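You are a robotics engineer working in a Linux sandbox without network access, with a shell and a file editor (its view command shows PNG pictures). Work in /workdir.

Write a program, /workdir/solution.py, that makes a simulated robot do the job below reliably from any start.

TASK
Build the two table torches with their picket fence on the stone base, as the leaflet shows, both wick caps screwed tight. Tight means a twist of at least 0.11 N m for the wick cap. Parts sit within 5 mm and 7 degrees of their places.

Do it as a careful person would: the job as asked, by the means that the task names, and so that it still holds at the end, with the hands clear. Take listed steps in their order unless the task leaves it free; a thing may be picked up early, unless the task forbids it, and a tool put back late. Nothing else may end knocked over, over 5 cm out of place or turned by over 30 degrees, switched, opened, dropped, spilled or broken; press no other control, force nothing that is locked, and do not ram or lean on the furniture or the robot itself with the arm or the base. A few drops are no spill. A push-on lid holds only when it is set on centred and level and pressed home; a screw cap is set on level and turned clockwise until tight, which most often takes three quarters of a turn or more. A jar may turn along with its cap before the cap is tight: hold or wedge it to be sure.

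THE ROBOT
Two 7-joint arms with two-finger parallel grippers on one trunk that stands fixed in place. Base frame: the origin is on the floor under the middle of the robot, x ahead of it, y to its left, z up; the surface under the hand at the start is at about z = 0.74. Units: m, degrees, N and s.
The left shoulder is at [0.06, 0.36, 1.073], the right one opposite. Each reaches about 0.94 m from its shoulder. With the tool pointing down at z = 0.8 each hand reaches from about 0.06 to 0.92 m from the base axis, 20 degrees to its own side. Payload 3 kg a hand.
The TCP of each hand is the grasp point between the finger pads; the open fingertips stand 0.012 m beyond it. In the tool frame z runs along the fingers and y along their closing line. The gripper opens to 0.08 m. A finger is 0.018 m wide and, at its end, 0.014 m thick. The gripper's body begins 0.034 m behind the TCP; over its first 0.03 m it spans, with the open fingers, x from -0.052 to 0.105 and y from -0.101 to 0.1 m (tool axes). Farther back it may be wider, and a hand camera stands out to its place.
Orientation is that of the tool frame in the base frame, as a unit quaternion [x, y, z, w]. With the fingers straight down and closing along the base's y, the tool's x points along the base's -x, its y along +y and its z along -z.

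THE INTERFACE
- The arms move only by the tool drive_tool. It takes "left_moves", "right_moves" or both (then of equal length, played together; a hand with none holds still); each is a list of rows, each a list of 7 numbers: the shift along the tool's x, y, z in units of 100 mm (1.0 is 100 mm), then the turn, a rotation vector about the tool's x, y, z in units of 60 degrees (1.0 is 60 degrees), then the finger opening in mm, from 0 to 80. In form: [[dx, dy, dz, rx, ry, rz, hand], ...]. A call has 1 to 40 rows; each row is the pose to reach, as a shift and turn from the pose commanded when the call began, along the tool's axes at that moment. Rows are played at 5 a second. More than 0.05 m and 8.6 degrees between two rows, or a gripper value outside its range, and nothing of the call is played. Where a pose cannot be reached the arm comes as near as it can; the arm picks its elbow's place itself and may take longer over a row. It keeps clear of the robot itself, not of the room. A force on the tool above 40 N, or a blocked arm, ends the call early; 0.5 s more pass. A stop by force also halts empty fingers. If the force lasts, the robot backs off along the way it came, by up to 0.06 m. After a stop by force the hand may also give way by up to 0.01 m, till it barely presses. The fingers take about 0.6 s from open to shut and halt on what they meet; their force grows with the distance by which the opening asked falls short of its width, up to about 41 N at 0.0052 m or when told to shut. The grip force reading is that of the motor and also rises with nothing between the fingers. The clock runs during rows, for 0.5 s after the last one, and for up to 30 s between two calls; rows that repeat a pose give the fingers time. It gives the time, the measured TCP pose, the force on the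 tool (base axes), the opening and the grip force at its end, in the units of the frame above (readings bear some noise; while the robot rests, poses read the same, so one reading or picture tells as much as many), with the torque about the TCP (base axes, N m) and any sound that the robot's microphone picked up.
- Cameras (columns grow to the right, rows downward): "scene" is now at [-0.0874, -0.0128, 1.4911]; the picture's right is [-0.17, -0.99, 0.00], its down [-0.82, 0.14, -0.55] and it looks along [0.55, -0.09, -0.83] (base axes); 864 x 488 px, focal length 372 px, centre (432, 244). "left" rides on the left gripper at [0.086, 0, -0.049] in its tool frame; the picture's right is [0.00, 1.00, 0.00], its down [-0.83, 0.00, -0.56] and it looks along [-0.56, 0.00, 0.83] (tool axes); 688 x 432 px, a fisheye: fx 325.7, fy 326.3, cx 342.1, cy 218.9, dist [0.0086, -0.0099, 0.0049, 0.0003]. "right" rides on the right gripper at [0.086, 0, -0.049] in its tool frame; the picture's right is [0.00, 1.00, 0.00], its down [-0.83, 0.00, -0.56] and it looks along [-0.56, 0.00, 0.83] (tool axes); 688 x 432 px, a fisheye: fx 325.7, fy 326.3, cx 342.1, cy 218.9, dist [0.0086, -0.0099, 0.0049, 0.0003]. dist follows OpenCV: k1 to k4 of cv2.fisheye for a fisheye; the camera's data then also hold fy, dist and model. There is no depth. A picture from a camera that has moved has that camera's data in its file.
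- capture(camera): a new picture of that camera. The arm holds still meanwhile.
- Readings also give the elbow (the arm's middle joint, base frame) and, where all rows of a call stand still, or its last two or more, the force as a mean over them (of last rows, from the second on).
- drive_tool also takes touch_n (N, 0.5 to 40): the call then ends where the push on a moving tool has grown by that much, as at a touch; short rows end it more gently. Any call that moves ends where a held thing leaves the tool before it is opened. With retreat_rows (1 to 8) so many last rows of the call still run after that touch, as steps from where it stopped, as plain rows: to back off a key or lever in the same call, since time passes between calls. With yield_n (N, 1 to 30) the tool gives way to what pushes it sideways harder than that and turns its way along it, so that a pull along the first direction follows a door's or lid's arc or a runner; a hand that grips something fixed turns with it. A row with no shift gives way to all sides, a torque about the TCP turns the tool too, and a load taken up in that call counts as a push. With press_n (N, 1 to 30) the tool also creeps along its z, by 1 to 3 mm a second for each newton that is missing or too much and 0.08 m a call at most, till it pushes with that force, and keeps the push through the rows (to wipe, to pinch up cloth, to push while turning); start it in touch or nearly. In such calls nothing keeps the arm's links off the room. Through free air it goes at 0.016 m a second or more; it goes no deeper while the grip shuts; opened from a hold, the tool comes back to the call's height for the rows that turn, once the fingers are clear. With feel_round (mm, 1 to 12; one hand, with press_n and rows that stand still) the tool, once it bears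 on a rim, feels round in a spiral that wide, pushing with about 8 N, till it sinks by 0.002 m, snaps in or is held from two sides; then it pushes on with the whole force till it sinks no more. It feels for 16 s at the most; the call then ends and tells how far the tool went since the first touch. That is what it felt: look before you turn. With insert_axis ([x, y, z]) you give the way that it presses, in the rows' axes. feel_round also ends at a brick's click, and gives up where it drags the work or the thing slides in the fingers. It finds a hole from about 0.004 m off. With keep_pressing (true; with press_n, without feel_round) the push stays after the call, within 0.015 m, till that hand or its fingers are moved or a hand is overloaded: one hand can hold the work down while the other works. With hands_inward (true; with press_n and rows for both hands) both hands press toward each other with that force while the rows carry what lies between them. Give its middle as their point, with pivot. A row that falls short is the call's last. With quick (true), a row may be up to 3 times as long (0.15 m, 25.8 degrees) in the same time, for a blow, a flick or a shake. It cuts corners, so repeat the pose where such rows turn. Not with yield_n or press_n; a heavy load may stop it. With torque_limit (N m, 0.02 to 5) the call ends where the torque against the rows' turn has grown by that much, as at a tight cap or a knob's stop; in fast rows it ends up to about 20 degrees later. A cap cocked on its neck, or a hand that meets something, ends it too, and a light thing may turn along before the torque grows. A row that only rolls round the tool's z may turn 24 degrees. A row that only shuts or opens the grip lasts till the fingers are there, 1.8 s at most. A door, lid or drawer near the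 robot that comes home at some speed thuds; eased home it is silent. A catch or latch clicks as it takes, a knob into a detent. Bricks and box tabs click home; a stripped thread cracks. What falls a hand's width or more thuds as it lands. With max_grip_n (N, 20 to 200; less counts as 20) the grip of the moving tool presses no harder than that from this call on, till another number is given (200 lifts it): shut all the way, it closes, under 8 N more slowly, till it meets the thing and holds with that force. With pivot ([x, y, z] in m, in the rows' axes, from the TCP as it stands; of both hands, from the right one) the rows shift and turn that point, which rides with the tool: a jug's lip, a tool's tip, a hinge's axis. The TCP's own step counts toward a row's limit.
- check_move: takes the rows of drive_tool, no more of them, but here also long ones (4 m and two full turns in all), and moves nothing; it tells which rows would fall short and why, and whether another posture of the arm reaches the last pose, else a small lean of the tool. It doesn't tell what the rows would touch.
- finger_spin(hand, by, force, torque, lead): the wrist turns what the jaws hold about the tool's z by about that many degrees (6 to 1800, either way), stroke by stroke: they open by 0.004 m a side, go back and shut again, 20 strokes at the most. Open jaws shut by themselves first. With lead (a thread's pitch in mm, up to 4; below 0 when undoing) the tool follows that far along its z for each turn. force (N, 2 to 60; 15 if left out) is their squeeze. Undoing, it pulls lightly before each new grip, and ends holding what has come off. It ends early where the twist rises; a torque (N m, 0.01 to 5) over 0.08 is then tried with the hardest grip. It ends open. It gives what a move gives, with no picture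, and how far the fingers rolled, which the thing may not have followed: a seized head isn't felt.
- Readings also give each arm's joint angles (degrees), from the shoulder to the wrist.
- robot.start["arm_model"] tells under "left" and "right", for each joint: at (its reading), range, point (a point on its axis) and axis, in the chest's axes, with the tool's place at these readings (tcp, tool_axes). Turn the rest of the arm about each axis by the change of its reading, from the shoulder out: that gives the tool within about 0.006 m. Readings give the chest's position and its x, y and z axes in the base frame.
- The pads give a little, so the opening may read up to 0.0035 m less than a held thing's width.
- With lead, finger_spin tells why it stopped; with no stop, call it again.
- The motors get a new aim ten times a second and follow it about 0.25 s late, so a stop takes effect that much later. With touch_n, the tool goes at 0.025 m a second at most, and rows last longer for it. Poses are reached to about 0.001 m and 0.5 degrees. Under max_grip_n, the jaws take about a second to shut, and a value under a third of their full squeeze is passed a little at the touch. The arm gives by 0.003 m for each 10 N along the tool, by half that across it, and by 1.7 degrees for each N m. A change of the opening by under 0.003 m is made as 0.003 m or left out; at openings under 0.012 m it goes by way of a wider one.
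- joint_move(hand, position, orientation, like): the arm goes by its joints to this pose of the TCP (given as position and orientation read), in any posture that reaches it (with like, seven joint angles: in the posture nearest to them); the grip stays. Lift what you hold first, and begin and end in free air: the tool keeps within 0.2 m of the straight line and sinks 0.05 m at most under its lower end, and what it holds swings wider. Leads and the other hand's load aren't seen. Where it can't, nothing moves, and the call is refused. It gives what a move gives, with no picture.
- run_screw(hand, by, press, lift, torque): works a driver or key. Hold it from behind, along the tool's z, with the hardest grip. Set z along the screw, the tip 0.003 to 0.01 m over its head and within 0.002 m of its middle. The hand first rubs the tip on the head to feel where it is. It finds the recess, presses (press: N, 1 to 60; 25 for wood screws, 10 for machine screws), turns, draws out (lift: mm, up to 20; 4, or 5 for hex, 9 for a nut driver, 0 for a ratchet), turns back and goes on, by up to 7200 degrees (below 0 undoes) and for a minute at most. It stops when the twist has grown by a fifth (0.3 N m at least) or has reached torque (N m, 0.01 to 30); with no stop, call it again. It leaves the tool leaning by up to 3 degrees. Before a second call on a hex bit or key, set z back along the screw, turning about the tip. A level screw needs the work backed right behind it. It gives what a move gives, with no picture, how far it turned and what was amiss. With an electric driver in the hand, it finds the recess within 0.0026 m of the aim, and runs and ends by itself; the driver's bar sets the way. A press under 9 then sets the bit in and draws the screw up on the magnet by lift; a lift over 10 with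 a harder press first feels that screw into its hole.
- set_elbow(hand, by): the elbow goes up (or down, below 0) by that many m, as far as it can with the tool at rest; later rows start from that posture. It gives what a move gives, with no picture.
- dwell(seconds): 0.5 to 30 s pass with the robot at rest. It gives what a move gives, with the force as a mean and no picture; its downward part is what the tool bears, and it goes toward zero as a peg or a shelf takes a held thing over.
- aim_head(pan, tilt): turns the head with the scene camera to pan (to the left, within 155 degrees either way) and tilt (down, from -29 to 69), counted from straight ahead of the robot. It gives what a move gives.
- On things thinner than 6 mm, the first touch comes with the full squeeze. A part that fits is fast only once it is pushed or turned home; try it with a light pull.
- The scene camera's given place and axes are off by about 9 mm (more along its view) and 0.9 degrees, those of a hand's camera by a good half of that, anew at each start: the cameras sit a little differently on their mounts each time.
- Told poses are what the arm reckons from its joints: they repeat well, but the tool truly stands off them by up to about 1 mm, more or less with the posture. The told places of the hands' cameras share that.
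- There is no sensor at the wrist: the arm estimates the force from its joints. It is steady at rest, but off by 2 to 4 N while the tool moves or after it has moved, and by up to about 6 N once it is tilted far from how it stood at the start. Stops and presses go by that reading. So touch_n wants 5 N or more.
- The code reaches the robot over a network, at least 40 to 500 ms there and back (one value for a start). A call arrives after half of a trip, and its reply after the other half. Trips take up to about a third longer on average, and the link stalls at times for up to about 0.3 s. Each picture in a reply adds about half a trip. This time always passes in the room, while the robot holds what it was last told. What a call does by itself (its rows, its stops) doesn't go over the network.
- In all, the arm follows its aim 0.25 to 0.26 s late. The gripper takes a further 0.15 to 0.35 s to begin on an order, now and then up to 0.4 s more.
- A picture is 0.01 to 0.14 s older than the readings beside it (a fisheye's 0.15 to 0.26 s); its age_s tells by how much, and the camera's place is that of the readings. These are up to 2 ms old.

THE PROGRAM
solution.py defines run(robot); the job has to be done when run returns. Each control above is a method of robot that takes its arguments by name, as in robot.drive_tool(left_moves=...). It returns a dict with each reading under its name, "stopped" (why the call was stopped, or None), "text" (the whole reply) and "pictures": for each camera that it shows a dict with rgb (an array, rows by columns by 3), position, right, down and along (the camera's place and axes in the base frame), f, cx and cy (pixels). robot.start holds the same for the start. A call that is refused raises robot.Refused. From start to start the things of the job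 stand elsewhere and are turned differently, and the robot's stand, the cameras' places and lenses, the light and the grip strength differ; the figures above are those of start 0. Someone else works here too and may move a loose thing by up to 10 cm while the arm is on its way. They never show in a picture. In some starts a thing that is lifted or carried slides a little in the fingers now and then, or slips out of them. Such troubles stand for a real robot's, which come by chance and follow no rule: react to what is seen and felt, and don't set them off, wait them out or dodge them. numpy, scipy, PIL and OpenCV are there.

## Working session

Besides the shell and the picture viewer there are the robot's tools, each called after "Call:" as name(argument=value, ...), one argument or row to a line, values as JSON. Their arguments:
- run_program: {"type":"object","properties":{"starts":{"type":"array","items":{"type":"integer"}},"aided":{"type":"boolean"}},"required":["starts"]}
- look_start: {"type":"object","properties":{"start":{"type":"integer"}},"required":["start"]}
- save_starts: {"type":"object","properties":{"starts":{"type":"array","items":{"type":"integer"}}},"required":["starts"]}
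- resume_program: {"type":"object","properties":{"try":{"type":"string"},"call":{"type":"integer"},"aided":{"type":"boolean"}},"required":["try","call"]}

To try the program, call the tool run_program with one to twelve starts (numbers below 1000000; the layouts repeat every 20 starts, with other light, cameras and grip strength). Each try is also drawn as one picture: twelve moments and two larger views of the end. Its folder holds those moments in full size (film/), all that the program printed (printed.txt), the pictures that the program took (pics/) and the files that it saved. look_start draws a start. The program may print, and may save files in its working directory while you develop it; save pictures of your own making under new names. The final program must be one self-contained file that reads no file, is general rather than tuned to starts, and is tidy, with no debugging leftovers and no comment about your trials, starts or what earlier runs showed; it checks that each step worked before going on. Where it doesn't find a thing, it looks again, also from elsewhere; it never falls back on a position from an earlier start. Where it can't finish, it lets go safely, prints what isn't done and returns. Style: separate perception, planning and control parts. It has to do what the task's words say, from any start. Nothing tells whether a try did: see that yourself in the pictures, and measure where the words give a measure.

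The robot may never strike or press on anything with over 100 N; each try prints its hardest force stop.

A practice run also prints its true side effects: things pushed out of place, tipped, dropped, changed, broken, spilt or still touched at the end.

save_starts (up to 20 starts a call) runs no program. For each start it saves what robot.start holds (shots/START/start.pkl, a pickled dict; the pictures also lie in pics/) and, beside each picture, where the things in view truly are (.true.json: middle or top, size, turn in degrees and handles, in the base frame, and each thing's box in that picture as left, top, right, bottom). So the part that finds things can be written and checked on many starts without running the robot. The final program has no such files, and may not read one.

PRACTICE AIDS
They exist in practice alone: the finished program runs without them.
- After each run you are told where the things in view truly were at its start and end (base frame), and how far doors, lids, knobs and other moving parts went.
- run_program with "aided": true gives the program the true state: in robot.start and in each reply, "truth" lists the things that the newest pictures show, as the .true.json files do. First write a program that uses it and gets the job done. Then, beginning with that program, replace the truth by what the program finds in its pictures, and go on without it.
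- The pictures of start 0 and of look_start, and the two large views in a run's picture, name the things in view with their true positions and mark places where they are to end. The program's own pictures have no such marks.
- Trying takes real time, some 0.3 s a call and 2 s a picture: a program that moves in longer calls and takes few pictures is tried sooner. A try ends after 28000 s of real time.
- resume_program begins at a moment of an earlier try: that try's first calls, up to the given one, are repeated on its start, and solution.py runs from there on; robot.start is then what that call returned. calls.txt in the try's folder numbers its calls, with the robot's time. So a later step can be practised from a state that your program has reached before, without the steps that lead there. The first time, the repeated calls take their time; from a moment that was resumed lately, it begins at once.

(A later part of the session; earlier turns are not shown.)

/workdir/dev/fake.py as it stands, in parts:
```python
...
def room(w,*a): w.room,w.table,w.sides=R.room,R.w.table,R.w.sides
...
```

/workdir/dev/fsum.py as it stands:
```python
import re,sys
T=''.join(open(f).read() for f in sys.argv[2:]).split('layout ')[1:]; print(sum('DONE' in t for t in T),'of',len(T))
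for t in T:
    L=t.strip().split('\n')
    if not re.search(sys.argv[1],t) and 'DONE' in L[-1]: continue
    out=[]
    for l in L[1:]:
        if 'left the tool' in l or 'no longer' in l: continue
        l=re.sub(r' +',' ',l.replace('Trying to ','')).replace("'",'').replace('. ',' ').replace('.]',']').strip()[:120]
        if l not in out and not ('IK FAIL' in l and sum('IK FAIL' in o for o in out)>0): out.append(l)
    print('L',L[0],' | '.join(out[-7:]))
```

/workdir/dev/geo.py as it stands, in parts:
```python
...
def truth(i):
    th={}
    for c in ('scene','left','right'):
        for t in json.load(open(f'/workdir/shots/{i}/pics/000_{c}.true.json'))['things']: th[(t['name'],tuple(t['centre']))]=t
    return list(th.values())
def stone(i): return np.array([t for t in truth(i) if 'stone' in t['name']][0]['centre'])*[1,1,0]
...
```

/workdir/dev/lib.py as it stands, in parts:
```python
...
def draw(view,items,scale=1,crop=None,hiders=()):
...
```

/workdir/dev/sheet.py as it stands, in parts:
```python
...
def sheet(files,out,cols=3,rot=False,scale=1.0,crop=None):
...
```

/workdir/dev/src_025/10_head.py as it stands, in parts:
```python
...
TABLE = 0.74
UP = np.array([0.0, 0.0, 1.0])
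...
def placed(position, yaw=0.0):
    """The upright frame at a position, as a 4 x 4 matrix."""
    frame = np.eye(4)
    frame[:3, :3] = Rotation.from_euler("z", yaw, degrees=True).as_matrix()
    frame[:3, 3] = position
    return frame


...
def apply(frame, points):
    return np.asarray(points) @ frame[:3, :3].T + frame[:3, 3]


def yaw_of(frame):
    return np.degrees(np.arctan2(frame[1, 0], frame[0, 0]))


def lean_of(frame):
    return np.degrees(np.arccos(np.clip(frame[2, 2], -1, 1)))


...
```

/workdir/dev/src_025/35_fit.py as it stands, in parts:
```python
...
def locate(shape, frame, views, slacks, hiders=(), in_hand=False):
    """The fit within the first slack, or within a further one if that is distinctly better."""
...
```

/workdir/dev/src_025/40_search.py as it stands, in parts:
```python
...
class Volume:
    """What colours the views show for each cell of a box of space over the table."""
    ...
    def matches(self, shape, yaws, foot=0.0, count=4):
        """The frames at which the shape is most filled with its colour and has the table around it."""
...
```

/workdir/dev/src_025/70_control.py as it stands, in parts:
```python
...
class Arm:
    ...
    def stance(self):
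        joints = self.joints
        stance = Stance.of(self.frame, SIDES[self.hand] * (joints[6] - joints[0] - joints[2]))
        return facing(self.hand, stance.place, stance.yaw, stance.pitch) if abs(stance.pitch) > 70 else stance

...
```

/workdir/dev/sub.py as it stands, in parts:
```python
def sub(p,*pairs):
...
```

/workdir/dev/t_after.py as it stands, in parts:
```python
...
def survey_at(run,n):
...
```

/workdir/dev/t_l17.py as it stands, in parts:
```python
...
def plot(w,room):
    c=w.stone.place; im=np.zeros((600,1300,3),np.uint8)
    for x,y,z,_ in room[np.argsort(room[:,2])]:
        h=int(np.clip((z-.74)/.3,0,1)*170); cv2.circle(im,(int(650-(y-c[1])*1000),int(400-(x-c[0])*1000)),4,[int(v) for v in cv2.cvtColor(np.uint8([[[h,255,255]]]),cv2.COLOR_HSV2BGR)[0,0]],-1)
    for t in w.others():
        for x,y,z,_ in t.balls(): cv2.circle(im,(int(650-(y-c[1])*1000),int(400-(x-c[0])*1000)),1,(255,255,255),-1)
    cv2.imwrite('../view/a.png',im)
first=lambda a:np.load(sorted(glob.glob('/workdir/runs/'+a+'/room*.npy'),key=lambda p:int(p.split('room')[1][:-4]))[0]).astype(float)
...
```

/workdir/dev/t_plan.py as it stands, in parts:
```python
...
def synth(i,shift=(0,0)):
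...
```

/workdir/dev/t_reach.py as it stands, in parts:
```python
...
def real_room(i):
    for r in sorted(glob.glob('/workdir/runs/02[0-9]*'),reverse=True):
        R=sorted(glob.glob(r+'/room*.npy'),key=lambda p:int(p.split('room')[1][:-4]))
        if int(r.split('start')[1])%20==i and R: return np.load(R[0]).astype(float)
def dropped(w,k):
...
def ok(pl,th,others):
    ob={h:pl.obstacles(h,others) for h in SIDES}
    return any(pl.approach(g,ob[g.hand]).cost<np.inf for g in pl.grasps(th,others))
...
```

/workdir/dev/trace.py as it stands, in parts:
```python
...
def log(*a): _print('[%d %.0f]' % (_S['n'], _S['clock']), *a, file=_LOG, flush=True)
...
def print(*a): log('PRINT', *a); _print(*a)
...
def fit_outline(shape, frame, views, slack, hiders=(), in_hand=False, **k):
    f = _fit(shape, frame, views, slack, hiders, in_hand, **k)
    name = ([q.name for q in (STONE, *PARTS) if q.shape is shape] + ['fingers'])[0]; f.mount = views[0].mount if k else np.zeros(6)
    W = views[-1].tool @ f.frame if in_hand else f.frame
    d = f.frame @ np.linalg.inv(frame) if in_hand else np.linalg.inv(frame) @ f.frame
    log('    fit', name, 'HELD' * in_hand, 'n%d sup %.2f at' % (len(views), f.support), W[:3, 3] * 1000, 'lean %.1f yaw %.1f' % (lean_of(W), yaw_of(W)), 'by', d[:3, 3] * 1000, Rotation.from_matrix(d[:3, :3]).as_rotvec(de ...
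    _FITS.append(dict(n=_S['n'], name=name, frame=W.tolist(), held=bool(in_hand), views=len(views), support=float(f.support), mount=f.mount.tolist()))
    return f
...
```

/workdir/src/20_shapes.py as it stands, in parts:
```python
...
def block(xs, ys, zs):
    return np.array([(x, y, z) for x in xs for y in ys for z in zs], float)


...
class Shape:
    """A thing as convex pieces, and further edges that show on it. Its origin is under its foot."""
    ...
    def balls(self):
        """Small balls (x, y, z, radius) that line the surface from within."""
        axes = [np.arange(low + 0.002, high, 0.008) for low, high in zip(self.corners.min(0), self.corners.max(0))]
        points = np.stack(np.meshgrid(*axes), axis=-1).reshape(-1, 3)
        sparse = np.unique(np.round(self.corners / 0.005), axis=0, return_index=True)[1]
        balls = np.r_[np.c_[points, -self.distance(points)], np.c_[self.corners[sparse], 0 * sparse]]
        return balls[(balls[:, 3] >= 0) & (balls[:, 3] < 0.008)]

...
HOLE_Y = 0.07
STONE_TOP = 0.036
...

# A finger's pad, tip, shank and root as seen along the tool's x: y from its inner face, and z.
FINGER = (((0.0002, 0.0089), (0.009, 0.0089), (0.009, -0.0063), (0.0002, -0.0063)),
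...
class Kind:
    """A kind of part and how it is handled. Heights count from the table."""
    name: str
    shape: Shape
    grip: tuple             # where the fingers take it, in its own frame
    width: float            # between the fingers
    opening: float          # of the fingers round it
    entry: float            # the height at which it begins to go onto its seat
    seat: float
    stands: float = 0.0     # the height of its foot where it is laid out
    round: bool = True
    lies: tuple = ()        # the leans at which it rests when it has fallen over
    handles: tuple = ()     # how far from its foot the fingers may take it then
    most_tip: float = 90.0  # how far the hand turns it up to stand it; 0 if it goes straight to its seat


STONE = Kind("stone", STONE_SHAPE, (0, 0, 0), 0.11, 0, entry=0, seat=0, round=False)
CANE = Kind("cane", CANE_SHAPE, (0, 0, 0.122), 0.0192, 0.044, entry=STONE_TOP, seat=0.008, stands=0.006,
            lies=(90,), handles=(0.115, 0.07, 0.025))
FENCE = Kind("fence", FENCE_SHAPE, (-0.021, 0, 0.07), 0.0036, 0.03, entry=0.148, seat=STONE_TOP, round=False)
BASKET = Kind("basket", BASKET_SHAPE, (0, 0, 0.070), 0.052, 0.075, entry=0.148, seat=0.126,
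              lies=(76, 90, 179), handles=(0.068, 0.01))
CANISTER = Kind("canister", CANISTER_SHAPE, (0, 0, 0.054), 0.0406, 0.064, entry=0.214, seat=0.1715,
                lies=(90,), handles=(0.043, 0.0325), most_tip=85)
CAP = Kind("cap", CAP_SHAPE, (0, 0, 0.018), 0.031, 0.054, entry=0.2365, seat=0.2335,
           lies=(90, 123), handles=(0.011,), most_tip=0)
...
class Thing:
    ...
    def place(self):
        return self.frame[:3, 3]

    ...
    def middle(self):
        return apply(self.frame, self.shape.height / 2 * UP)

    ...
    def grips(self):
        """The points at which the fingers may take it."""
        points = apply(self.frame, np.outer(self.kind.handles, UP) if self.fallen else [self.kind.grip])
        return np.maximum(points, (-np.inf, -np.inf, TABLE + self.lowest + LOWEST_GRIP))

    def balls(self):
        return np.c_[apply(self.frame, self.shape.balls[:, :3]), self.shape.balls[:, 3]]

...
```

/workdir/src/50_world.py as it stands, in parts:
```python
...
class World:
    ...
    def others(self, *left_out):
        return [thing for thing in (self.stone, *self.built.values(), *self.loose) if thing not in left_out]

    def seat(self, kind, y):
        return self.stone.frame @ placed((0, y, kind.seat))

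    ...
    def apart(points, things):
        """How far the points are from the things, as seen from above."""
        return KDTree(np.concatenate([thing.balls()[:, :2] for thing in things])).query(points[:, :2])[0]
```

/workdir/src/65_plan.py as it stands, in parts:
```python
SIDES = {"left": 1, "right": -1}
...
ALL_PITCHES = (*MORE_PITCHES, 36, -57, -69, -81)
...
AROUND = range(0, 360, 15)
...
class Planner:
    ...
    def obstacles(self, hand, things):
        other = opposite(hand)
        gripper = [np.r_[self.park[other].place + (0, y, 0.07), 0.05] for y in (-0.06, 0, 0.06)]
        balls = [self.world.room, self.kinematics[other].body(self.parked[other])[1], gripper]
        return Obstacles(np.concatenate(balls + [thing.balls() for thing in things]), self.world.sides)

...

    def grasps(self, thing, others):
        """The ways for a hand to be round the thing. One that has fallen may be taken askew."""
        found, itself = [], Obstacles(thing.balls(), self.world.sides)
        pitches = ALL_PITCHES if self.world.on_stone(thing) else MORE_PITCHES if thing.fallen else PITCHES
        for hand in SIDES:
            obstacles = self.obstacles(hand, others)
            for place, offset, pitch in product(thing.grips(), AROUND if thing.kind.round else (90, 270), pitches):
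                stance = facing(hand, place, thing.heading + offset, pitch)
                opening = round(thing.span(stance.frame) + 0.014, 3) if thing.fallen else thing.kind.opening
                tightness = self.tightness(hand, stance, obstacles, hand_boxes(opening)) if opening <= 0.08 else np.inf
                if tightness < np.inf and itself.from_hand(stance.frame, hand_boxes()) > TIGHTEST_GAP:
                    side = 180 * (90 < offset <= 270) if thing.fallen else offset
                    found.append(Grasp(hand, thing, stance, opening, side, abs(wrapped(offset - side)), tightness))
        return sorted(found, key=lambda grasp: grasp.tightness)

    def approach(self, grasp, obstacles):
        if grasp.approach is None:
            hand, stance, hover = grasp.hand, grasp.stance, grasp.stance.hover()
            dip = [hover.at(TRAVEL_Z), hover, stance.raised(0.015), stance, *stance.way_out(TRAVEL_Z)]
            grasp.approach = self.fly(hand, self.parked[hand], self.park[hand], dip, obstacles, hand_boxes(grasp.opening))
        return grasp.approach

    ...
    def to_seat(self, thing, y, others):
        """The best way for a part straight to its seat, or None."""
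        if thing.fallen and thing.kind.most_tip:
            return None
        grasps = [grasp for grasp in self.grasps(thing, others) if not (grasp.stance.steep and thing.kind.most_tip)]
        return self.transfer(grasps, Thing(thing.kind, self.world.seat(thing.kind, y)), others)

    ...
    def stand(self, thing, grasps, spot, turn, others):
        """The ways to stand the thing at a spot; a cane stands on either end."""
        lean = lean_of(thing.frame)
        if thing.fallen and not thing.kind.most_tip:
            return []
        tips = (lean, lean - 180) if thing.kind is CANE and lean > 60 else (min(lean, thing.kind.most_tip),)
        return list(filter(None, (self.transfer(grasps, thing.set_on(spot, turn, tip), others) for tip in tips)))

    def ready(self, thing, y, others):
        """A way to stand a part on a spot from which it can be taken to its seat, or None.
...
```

```bash
cd /workdir && python3 - <<'EOF'
# natural teleports seen so far: where things were and where they went
import glob,re
for r in sorted(glob.glob('runs/02[0-5]*/log.txt')):
    L=[l for l in open(r) if '# find_parts' in l or 'PRINT Trying' in l or re.search('# (way_to_seat|transfer)',l)]
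    for i,l in enumerate(L):
        if 'no longer where' in l:
            k=re.search(r'the (\w+) is no longer',l)[1]; a=[x for x in L[:i] if 'find_parts' in x][-1:]; b=[x for x in L[i:] if 'find_parts' in x][:1]
            f=lambda x:[q for q in re.findall(r"'([^']*)'",x[0]) if q.startswith(k)] if x else None
            print(r[5:17],f(a),'->',f(b))
EOF
sleep 500; cd dev; python3 fsum.py 'HIT|IK|elbow|Error' fa.txt fb.txt
```

```text
020_start104 ['canister', 'canister'] -> ['canister', 'canister']
020_start105 ['basket', 'basket'] -> ['basket']
022_start200 ['cap 4,-37', 'cap -9,-39'] -> ['cap 3,-47', 'cap -9,-39']
022_start204 ['cap lean 123 hd -58 z 0 5,-34'] -> ['cap lean 123 hd 99 z 0 2,-25']
022_start204 ['cap lean 123 hd 99 z 0 2,-25'] -> ['cap lean 123 hd -11 z 0 -3,-25']
022_start204 ['cap lean 83 hd -136 z -7 -13,-27'] -> ['cap lean 90 hd -93 z 36 29,-32']
022_start209 ['basket -10,32', 'basket 2,36'] -> ['basket -10,32', 'basket 2,44']
022_start210 ['cap -3,-17'] -> ['cap -3,-17', 'cap lean 9 hd -74 z 8 -8,-31']
022_start210 ['cap -3,-17', 'cap lean 9 hd -74 z 8 -8,-31'] -> ['cap -3,-17', 'cap lean 90 hd 83 z 3 -8,-32']
023_start301 ['cap lean 123 hd -86 z 0 7,-26'] -> []
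023_start301 ['cap lean 123 hd -85 z 0 7,-26'] -> ['cap lean 123 hd -85 z 0 7,-26']
023_start301 ['cap lean 123 hd -85 z 0 7,-26'] -> ['cap lean 123 hd -86 z 0 7,-26']
023_start301 ['cap lean 123 hd -86 z 0 7,-26'] -> ['cap lean 123 hd -86 z 0 7,-26']
023_start301 ['cap lean 123 hd -86 z 0 7,-26'] -> ['cap lean 123 hd -86 z 0 7,-26']
023_start301 ['cap lean 123 hd -86 z 0 7,-26'] -> None
023_start306 ['fence -12,-5'] -> ['fence -16,-2']
023_start312 ['cap lean 123 hd -98 z 0 -5,24'] -> ['cap lean 123 hd -99 z 0 -5,24']
023_start312 ['cap lean 123 hd -100 z 0 -5,24'] -> ['cap lean 123 hd -100 z 0 -5,24']
023_start312 ['cap lean 123 hd -100 z 0 -5,24'] -> ['cap lean 123 hd -98 z 0 -5,24']
023_start312 ['cap lean 123 hd -98 z 0 -5,24'] -> ['cap lean 123 hd -100 z 0 -5,24']
023_start313 ['canister -3,-29', 'canister lean 91 hd 169 z -3 15,-22'] -> ['canister -8,-27', 'canister lean 91 hd 168 z -3 15,-22']
023_start317 ['cane -1,26', 'cane -1,30'] -> ['cane -1,26', 'cane -1,30']
023_start317 ['cane -1,26', 'cane -1,30'] -> ['cane -1,26', 'cane -1,30']
023_start317 ['cane -1,26', 'cane -1,30'] -> ['cane -1,26', 'cane -1,30']
023_start317 ['cane -1,26', 'cane -1,30'] -> ['cane -1,26', 'cane -1,30']
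023_start317 ['cane -1,26', 'cane -1,30'] -> ['cane -1,26', 'cane -1,30']
025_start400 ['cane -5,24', 'cane lean 9 hd -84 z 0 -5,30'] -> ['cane -5,24', 'cane -5,31']
025_start402 ['fence -10,1'] -> ['fence -14,7']
025_start406 ['cap -9,-34', 'cap lean 123 hd -88 z 0 2,-26'] -> ['cap lean 123 hd 1 z 0 1,-25']
025_start417 ['canister 7,-31'] -> ['canister 4,-39']
30 of 42
L 021_start8 IK FAIL right [-17 -30 13] [-40 -27 67 166 47 35 88] | fit the left canister: the right arm fell short. | TELE canister [ 9 -22] | TELE cap [ -4 -18] | TELE cap [ 1 -37] | TELE cap [ 0 -30] | -> DONE 313 calls 41s
L 022_start218 TELE canister [-14 -33] | TELE canister [ 1 -30] | TELE canister [ -9 -40] | TELE canister [ -1 -39] | -> [fit the left canister] 148 calls 19s
L 021_start1 TELE fence [-12 5] | fit the picket fence: there is no clear way for the fence. | -> [fit the picket fence] 90 calls 16s
L 020_start117 ready cap [ 4 -17] l0 -> [ -3 -20] l0 cost 4.7 | TELE cap [ 7 -21] | swing home | TELE basket [21 17] | fit the right basket: there is no clear way for the basket. | -> [fit the right basket] 152 calls 130s
L 024_start411 TELE basket [-10 21] | TELE basket [-6 26] | TELE canister [-13 -28] | TELE cap [ 10 -11] | TELE cap [-12 -20] | fit the right cap: there is no clear way for the cap. | -> [fit the right cap] 300 calls 65s
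L 025_start400 TELE basket [-14 24] | TELE basket [12 17] | ready basket [12 17] l0 -> [ 7 20] l0 cost 6.9 | TELE basket [11 14] | fit the right basket: there is no clear way for the basket. | -> [fit the right basket] 151 calls 192s
L 022_start209 TELE fence [-12 -22] | TELE basket [ 0 42] | TELE basket [-6 38] | TELE basket [-0 37] | TELE basket [-10 35] | fit the right cap: there is no clear way for the cap. | -> [fit the right cap] 300 calls 120s
L 023_start301 TELE fence [-14 10] | TELE basket [-10 30] | IK FAIL right [-14 -21 14] [-31 -71 87 166 83 72 104] | -> DONE 245 calls 44s
L 020_start101 
L 022_start204 TELE canister [26 9] | dear fence [-13 -13] cost 5.9 | TELE fence [-10 -17] | TELE fence [-13 -10] | ready cap [-13 -28] l0 -> [ 10 -39] l0 cost 1.2 | fit the picket fence: there is no clear way for the fence. | -> [fit the picket fence] 127 calls 57s
L 024_start409 ready cap [12 2] l0 -> [-12 22] l0 cost 2.9 | TELE cap [12 -6] | ready cap [12 -6] l0 -> [ -7 -21] l0 cost 3.6 | TELE cap [ 15 -11] | TELE basket [-4 33] | fit the right cap: there is no clear way for the cap. | -> [fit the right cap] 254 calls 111s
L 023_start317 TELE canister [ 1 -41] | TELE canister [ -1 -45] | TELE canister [ 4 -43] | IK FAIL right [ -2 -43 14] [-59 -15 60 155 -23 28 96] | fit the right canister: the right arm fell short. | TELE canister [ -2 -43] | -> [fit the right canister] 188 calls 87s
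L 025_start417 TELE cap [ 9 -14] | swing home | TELE basket [-14 20] | TELE canister [-10 -31] | TELE cap [ 7 -28] | fit the right cap: there is no clear way for the cap. | -> [fit the right cap] 273 calls 69s
L 025_start406 
```

```bash
cd /workdir/dev && pkill -f fake.py; awk '/layout 022_start209/,/->.*calls/' fa.txt fb.txt | uniq | cut -c1-120 | grep -v "no longer"; python3 - <<'EOF'
from geo import *
for i in range(20):
    T=truth(i); c=[t for t in T if 'stone' in t['name']][0]['centre']
    for t in T:
        if 'leaflet' in t['name']: print(i,(np.array(t['centre'])-[c[0],c[1],0]).round(3),t['size'],t['yaw'],t.get('tilt'))
EOF
python3 - <<'EOF'
from t_after import *
w,V=survey_at('/workdir/runs/025_start417',28)
sheet([v.rgb[:,:,::-1].copy() for v in V[3:5]+V[5:9]],'/workdir/view/a.png',cols=2)
EOF
```

```text
layout 022_start209
   ready cap [12.  2.] l0 -> [-12.  22.] l0 cost 2.9
   TELE cap [19.  3.]
   TELE fence [-12. -22.]
   TELE basket [ 0. 42.]
   TELE basket [-6. 38.]
   TELE basket [-0. 37.]
   TELE basket [-10.  35.]
Trying to fit the right cap: there is no clear way for the cap.
  -> ['fit the right cap'] 300 calls 120s
0 [ 0.279 -0.24   0.873] [0.42, 0.193, 0.265] -87.0 0
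1 [ 0.298 -0.223  0.873] [0.42, 0.193, 0.265] -103.0 0
2 [ 0.311 -0.294  0.873] [0.42, 0.193, 0.265] -104.0 0
3 [ 0.333 -0.269  0.873] [0.42, 0.193, 0.265] -78.0 0
4 [ 0.335 -0.235  0.873] [0.42, 0.193, 0.265] -84.0 0
5 [ 0.291 -0.294  0.873] [0.42, 0.193, 0.265] -85.0 0
6 [ 0.238 -0.297  0.873] [0.42, 0.193, 0.265] -79.0 0
8 [ 0.253 -0.212  0.873] [0.42, 0.193, 0.265] -98.0 0
9 [ 0.281 -0.232  0.873] [0.42, 0.193, 0.265] -90.0 0
10 [ 0.276 -0.207  0.873] [0.42, 0.193, 0.265] -92.0 0
11 [ 0.273 -0.183  0.873] [0.42, 0.193, 0.265] -89.0 0
12 [ 0.314 -0.28   0.873] [0.42, 0.193, 0.265] -107.0 0
13 [ 0.285 -0.273  0.873] [0.42, 0.193, 0.265] -93.0 0
14 [ 0.304 -0.281  0.873] [0.42, 0.193, 0.265] -99.0 0
15 [ 0.312 -0.227  0.873] [0.42, 0.193, 0.265] -97.0 0
16 [ 0.313 -0.263  0.873] [0.42, 0.193, 0.265] -76.0 0
17 [ 0.238 -0.261  0.873] [0.42, 0.193, 0.265] -84.0 0
19 [ 0.313 -0.234  0.873] [0.42, 0.193, 0.265] -75.0 0
```

View /workdir/view/a.png

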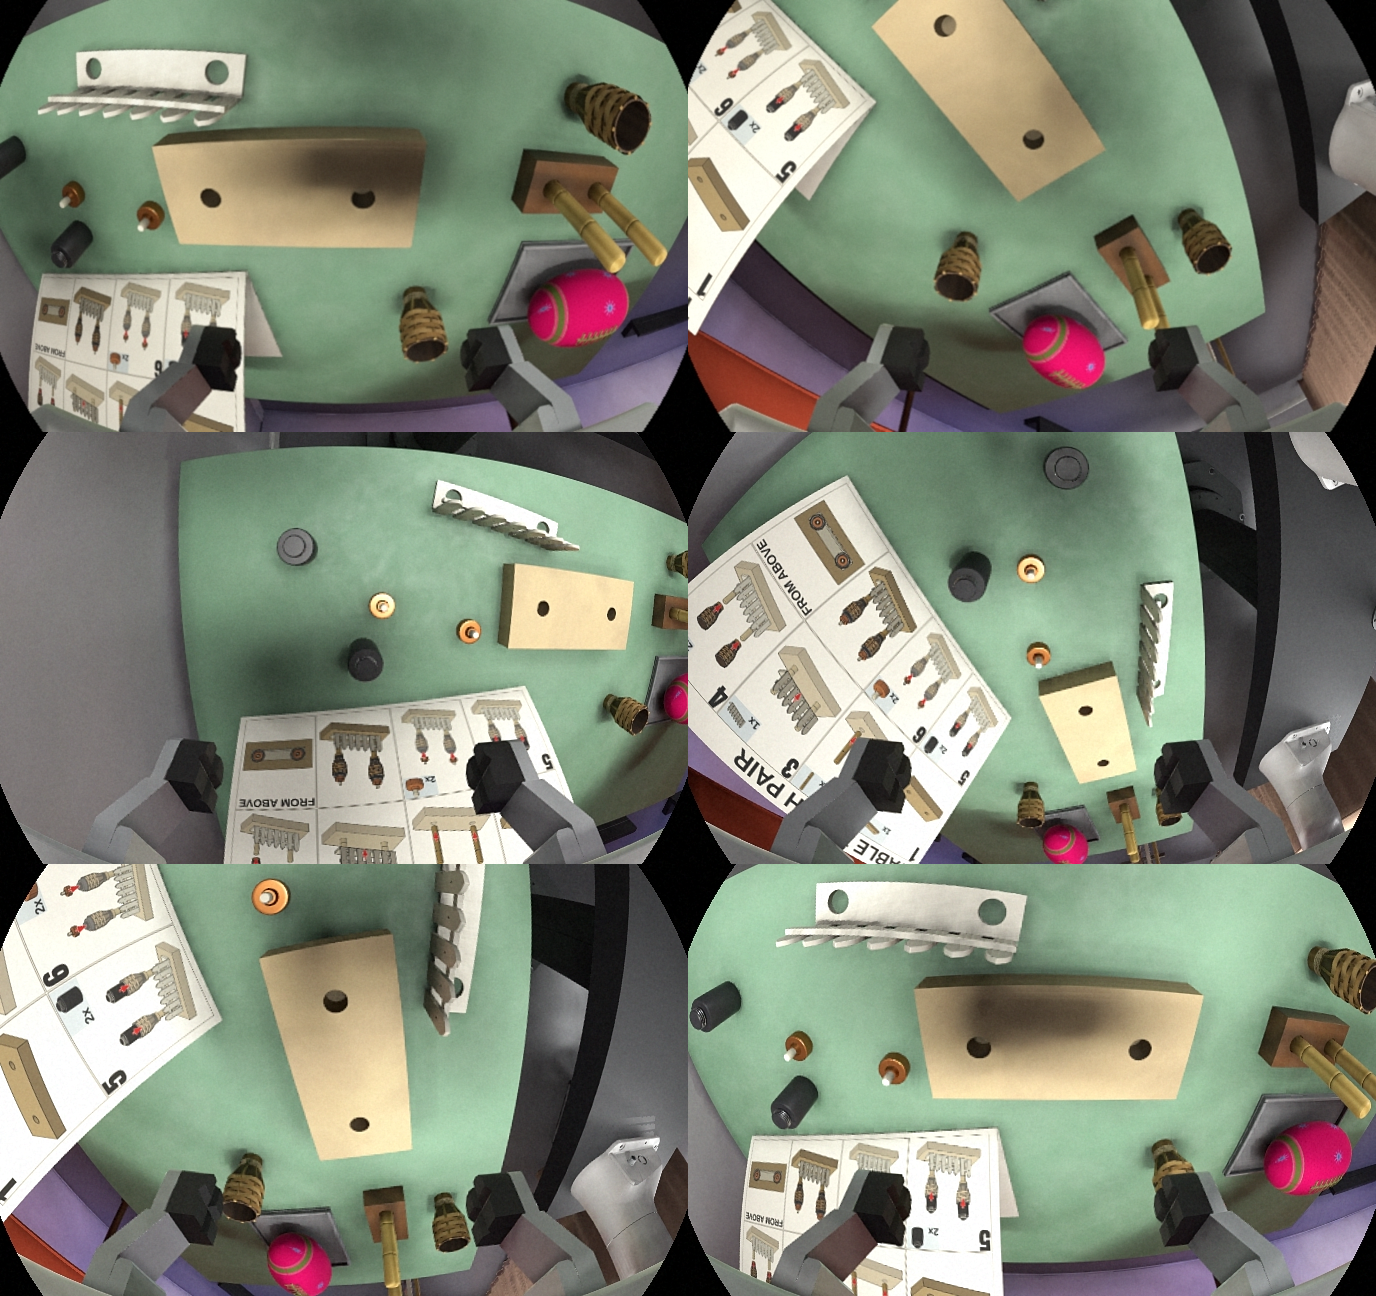

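```bash
cd /workdir/dev && cat > t_leaf.py <<'EOF'
from t_reach import *
LEAF=Shape('white',[np.array([(x,y,z) for y in (-.21,.21) for x,z in ((0,0),(.135,.265),(.193,0))])]); LK=Kind('leaflet',LEAF,(0,0,0),0,0,0,0,round=False)
def leaf(i):
    t=[t for t in truth(i) if 'leaflet' in t['name']]
    return t and Thing(LK,placed([*t[0]['centre'][:2],TABLE],t[0]['yaw']+90)@placed([-.0965,0,0]))
def better(w,room,L):
    B=L.balls(); B=B[(B[:,2]>.745)&(B[:,0]<w.stone.place[0]+.34)][::2]; return np.r_[room[(w.apart(room,[L])>.03)|(room[:,2]>1.019)],B]
if __name__=='__main__':
  N=collections.Counter()
  for i in map(int,sys.argv[2:]):
    w,pl=synth(i); c=w.stone.place; room=real_room(i); L=leaf(i)
    if room is None or not L: continue
    R2=better(w,room,L)
    for k in (CANE,BASKET,BASKET,CANISTER,CANISTER,CAP,CAP)*2:
        w.room=room; th,built,loose,y=dropped(w,k); N['all']+=1
        if ok(pl,th,built): continue
        N['none']+=1; w.room=R2; b=ok(pl,th,built); P=lib.PITCHES,lib.MORE_PITCHES; lib.PITCHES=lib.MORE_PITCHES=(*ALL_PITCHES,48,60,72); a=ok(pl,th,built); w.room=room; d=ok(pl,th,built); lib.PITCHES,lib.MORE_PITCHES=P; N['leaf']+=b; N['both']+=a; N['pitch']+=d
        print(i,c[0].round(2),k.name,'l%.0f h%.0f z%.0f'%(lean_of(th.frame),th.heading,th.lowest*1000),(th.middle-c)[:2]*100,'leaf'*b,'pitch'*d,'both'*a,flush=True)
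  print(N)
EOF
(timeout 570 python3 t_leaf.py 1 0 2 4 6 8 10 12 14 16 > o1.txt & timeout 570 python3 t_leaf.py 2 1 3 5 9 11 13 15 17 19 > o2.txt; wait); cat o1.txt o2.txt
```

```text
0 0.45 canister l90 h40 z37 [  1. -10.] leaf  both
0 0.45 canister l90 h-89 z37 [-4. -9.]   
0 0.45 cap l0 h0 z37 [-4. -4.]   
0 0.45 cap l90 h12 z0 [ -3. -14.]   
2 0.6 cap l0 h0 z37 [ 5. -8.]   
2 0.6 cap l0 h0 z37 [ 4. -9.] leaf  both
2 0.6 cap l123 h-134 z37 [ 4. -4.]   
4 0.6 canister l0 h0 z0 [14.  4.]   
4 0.6 cap l0 h0 z37 [ 4. -5.]   
4 0.6 canister l0 h0 z0 [17.  9.]   
4 0.6 cap l0 h0 z37 [4. 8.]   
4 0.6 cap l0 h0 z37 [5. 7.]   
6 0.6 cap l90 h137 z0 [  8. -16.] leaf  both
6 0.6 cap l0 h0 z37 [  1. -11.]   
8 0.55 cap l90 h-103 z37 [4. 8.]   
10 0.5 basket l90 h49 z0 [10. 11.]   
10 0.5 canister l0 h0 z37 [4. 9.]   
12 0.5 cap l0 h0 z37 [4. 7.]   
14 0.6 canister l0 h0 z37 [ 4. -6.]   
16 0.6 canister l0 h0 z37 [5. 7.]   
16 0.6 cap l0 h0 z37 [-4. -3.]   
Counter({'all': 126, 'none': 21, 'leaf': 3, 'both': 3, 'pitch': 0})
1 0.45 canister l90 h105 z0 [ 9. -5.] leaf  both
1 0.45 cap l90 h-47 z37 [3. 7.]   
5 0.45 canister l90 h-118 z0 [15. -9.]   
5 0.45 cap l90 h15 z37 [4. 4.]   
9 0.5 cap l0 h0 z0 [10.  2.]   
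11 0.55 basket l90 h-77 z0 [-9. -5.]   
11 0.55 cap l0 h0 z37 [ 4. -7.]   
13 0.55 canister l90 h-10 z0 [ 12. -12.] leaf  both
13 0.55 cap l0 h0 z37 [5. 1.]   
13 0.55 cap l123 h61 z0 [ 10. -14.] leaf  both
13 0.55 cap l123 h-117 z37 [ 5. -8.]   
17 0.5 canister l0 h0 z37 [ 4. -5.]   
19 0.6 basket l90 h-133 z0 [14. 18.]   
19 0.6 canister l0 h0 z37 [ 5. -8.] leaf  both
19 0.6 canister l0 h0 z37 [ 4. -8.] leaf  both
Counter({'all': 126, 'none': 15, 'leaf': 5, 'both': 5, 'pitch': 0})
```

```bash
cd /workdir/dev && cat > t_f.py <<'EOF'
from t_l17 import *
for a,i,at in (('021_start1',1,(-.12,.05)),('022_start204',4,(-.13,-.10))):
    w,pl=synth(i); c=w.stone.place; w.room=first(a); th=[t for t in w.loose if t.kind is FENCE][0]
    for y in (HOLE_Y,-HOLE_Y): w.built[CANE,y]=Thing(CANE,w.seat(CANE,y))
    w.loose=[t for t in w.loose if t.kind is not CANE]
    th.frame=placed([*(c[:2]+at-th.middle[:2]),0])@th.frame; O=w.others(th); G=pl.grasps(th,O); ob={h:pl.obstacles(h,O) for h in SIDES}
    print(a,c,th.heading,len(G))
    for g in G[:12]: print('  ',g.hand,'%.0f'%g.stance.yaw,g.stance.pitch,'%.2f %.2f'%(g.tightness,pl.approach(g,ob[g.hand]).cost))
    print(pl.to_seat(th,0.0,O) is not None, pl.ready(th,0.0,O) is not None)
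    plot(w,w.room); os.rename('../view/a.png','../view/f%d.png'%i)
cv2.imwrite('../view/a.png',np.vstack([cv2.imread('../view/f%d.png'%i)[150:] for i in (1,4)]))
EOF
python3 t_f.py
```

```text
021_start1 [0. 0. 1.] -176.00000000000003 0
False False
022_start204 [1. 0. 1.] -170.0 0
False False
```

View /workdir/view/a.png

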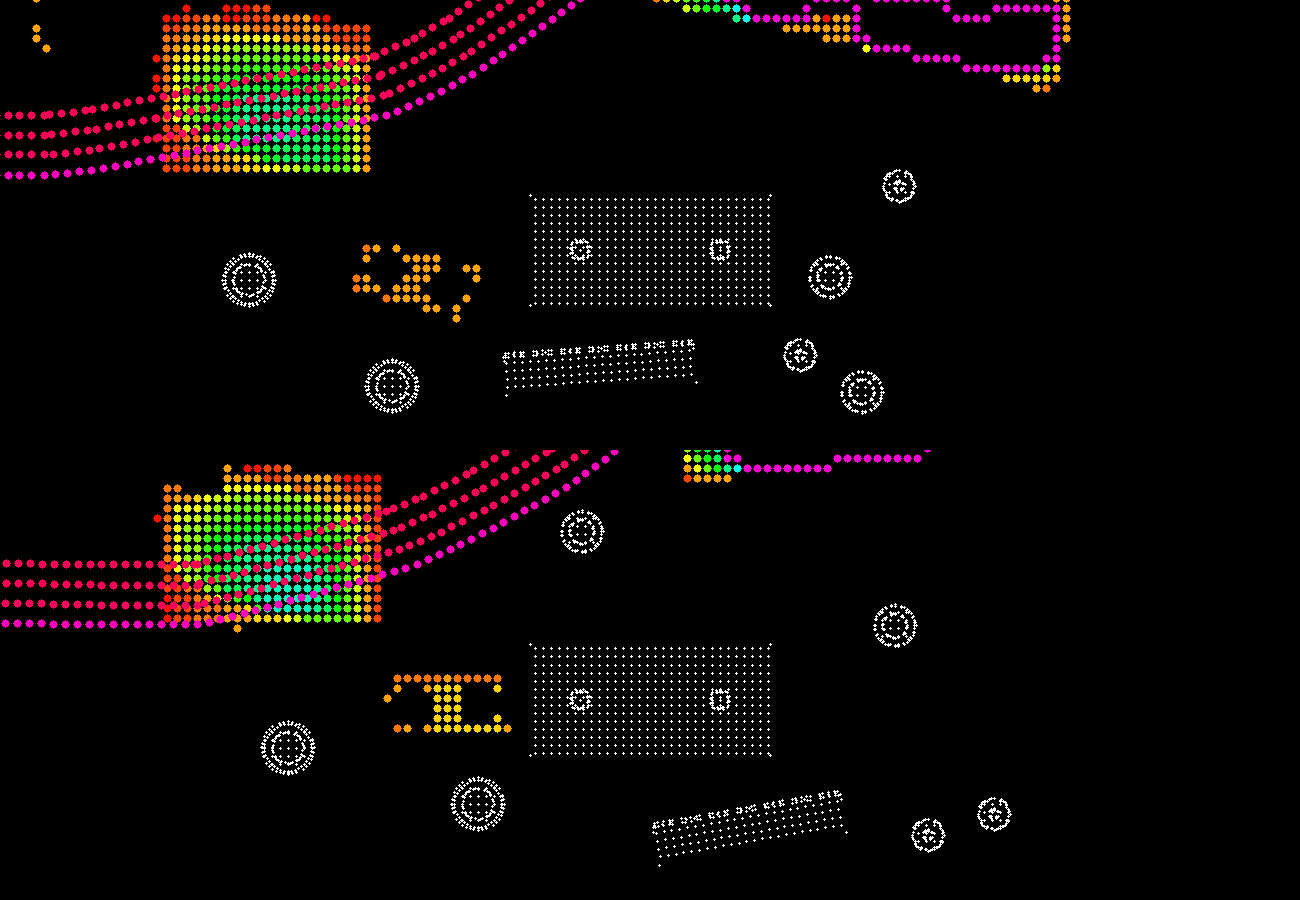

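```bash
cd /workdir/dev && python3 - <<'EOF'
from sub import sub
sub('src/20_shapes.py',
('''# A finger's pad''','''# The leaflet leans back on its stand. Its origin is at the middle of its front edge.
LEAFLET_SHAPE = Shape(
    "white", [np.concatenate([block((x,), (-0.21, 0.21), (z,)) for x, z in ((0, 0), (0.135, 0.265), (0.193, 0))])],
    spacing=0.006)

# A finger's pad'''),
('''    most_tip: float = 90.0 ''','''    aside: tuple = (0,)     # how far to the side of the grip they may take it to move it out of a tight place
    most_tip: float = 90.0 '''),
('''entry=0.148, seat=STONE_TOP, round=False)''','''entry=0.148, seat=STONE_TOP, round=False,
             aside=(0, -0.028, 0.028, -0.056, 0.056))'''),
('''CANE = Kind(''','''LEAFLET = Kind("leaflet", LEAFLET_SHAPE, (0, 0, 0), 0, 0, entry=0, seat=0, round=False)
CANE = Kind('''),
('''        """The points at which the fingers may take it."""
        points = apply(self.frame, np.outer(self.kind.handles, UP) if self.fallen else [self.kind.grip])
''','''        """The points at which the fingers may take it, the best one first."""
        standing = self.kind.grip + np.outer(self.kind.aside, (0, 1, 0))
        points = apply(self.frame, np.outer(self.kind.handles, UP) if self.fallen else standing)
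'''))
sub('src/65_plan.py',
('''    def grasps(self, thing, others):
        """The ways for a hand to be round the thing. One that has fallen may be taken askew."""''',
'''    def grasps(self, thing, others, count=None):
        """The ways for a hand to be round the thing, at so many of its grips. One that has fallen may be taken askew."""'''),
('''            for place, offset, pitch in product(thing.grips(), AROUND if thing.kind.round else (90, 270), pitches):''',
'''            for place, offset, pitch in product(thing.grips()[:count], AROUND if thing.kind.round else (90, 270), pitches):'''),
('''self.grasps(thing, others) if not''','''self.grasps(thing, others, 1) if not'''))
EOF
python3 t_f.py; cat > t_lf.py <<'EOF'
from t_after import *
from geo import truth
np.set_printoptions(precision=1)
for a in sys.argv[1:]:
  for run in sorted(glob.glob('/workdir/runs/'+a)):
    i=int(run.split('start')[1])%20; t=[t for t in truth(i) if 'leaflet' in t['name']]; F=placed([*t[0]['centre'][:2],TABLE],t[0]['yaw']+90)@placed([-.0965,0,0]) if t else np.eye(4)
    n=[int(l[1:].split()[0]) for l in open(run+'/log.txt') if '# find_parts' in l][0]; w,V=survey_at(run,n); t0=time.time()
    vol=Volume(V,w.middle+(.04,0),(.3,.68),.28); M=vol.matches(LEAFLET_SHAPE,np.arange(-25,26,5),count=3); out=[]
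    e=lambda f:'%s %.1f'%(apply(np.linalg.inv(F),f[:3,3])[:2]*1000,yaw_of(f)-yaw_of(F))
    for s,f in M:
        fit=locate(LEAFLET_SHAPE,f,V,((.01,.01,0,0,0,3),(.025,.025,0,0,0,5))); out.append('%.2f %s -> %.2f %s'%(s,e(f),fit.support,e(fit.frame)))
    print(run[-11:],'%.0fs'%(time.time()-t0),' | '.join(out),'true %.2f'%fit_outline(LEAFLET_SHAPE,F,V,(.002,.002,0,0,0,.5)).support,flush=True)
    if len(sys.argv)==2 and '*' not in a: sheet([draw(v,[(LEAFLET_SHAPE,F)]) for v in V[3:9]],'/workdir/view/a.png',cols=2)
EOF
python3 t_lf.py '025_start40*'; python3 t_lf.py 025_start417
```

```text
021_start1 [0. 0. 1.] -176.00000000000003 26
   left -86 0 0.05 0.05
   right -86 0 0.05 0.21
   left 94 0 0.05 0.13
   right 94 0 0.05 0.06
   left 94 -24 0.30 inf
   right 94 -24 0.30 inf
   left -86 -12 1.34 1.41
   right -86 -12 1.34 1.47
   right 94 12 1.34 1.37
   left 94 12 1.34 1.57
   left 94 -12 1.59 1.51
   left -86 12 1.59 1.48
False True
022_start204 [1. 0. 1.] -170.0 36
   left -80 24 0.00 0.00
   left 100 -24 0.00 1.00
   left -80 -12 0.00 inf
   left -80 -24 0.00 inf
   left 100 12 0.00 inf
   left 100 24 0.00 inf
   right -80 24 0.00 0.45
   right 100 -24 0.00 0.00
   right -80 -12 0.00 0.00
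   right -80 -24 0.00 0.00
   right 100 12 0.00 0.00
   right 100 24 0.00 0.00
False True
25_start400 4s 0.59 [-37.5   6.6] -3.0 -> 0.73 [3.  0.1] -0.6 | 0.59 [142.3  -2.8] -3.0 -> 0.32 [196.8  -2.8] -1.3 | 0.53 [-19.1 -24.4] 7.0 -> 0.73 [3.  0.1] -0.6 true 0.72
25_start402 3s 0.56 [ 74.9 -16.9] 24.0 -> 0.35 [ 69.4 -33.9] 19.2 | 0.56 [-30.6  -7.2] 4.0 -> 0.71 [4.8 0.7] -0.1 | 0.53 [ 39.8 -20.6] 19.0 -> 0.34 [ 38.5 -13. ] 12.8 true 0.73
25_start405 3s 0.51 [-39.4   5.7] 0.0 -> 0.50 [-0.8 -3.5] 1.3 | 0.51 [126.7  11.2] -10.0 -> 0.21 [139.    2.1] -6.2 | 0.47 [-67.5  28.2] -10.0 -> 0.66 [ 3.2 -1. ] -0.2 true 0.66
25_start406 3s 0.54 [-26.3  10.6] -1.0 -> 0.64 [ 2.8 -0.6] 0.1 | 0.52 [11.  -6.9] 14.0 -> 0.64 [ 2.9 -0.7] 0.2 | 0.50 [-46.1  39.9] -11.0 -> 0.58 [ 2.9 -2.7] 0.1 true 0.65
25_start408 3s 0.63 [-31.2  -6.5] 3.0 -> 0.69 [4.  0.9] -0.2 | 0.60 [163.3  10.8] 8.0 -> 0.25 [172.2  18.4] 3.6 | 0.58 [  1.3 -22.1] 13.0 -> 0.69 [4.  1.1] -0.2 true 0.70
25_start409 3s 0.64 [124.9   2.3] 0.0 -> 0.38 [190.9  -1.2] -2.0 | 0.64 [-35.1   2.3] 0.0 -> 0.77 [2.  1.4] -0.3 | 0.57 [-70.1   2.3] 0.0 -> 0.77 [2.  1.4] -0.3 true 0.77
25_start417 3s 0.56 [-31.8   5. ] -1.0 -> 0.66 [ 2.2 -0.8] 0.2 | 0.51 [-54.1  32.4] -11.0 -> 0.65 [ 2.3 -1. ] 0.2 | 0.50 [12.4 -4.7] 14.0 -> 0.66 [ 2.3 -0.8] 0.2 true 0.66
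```

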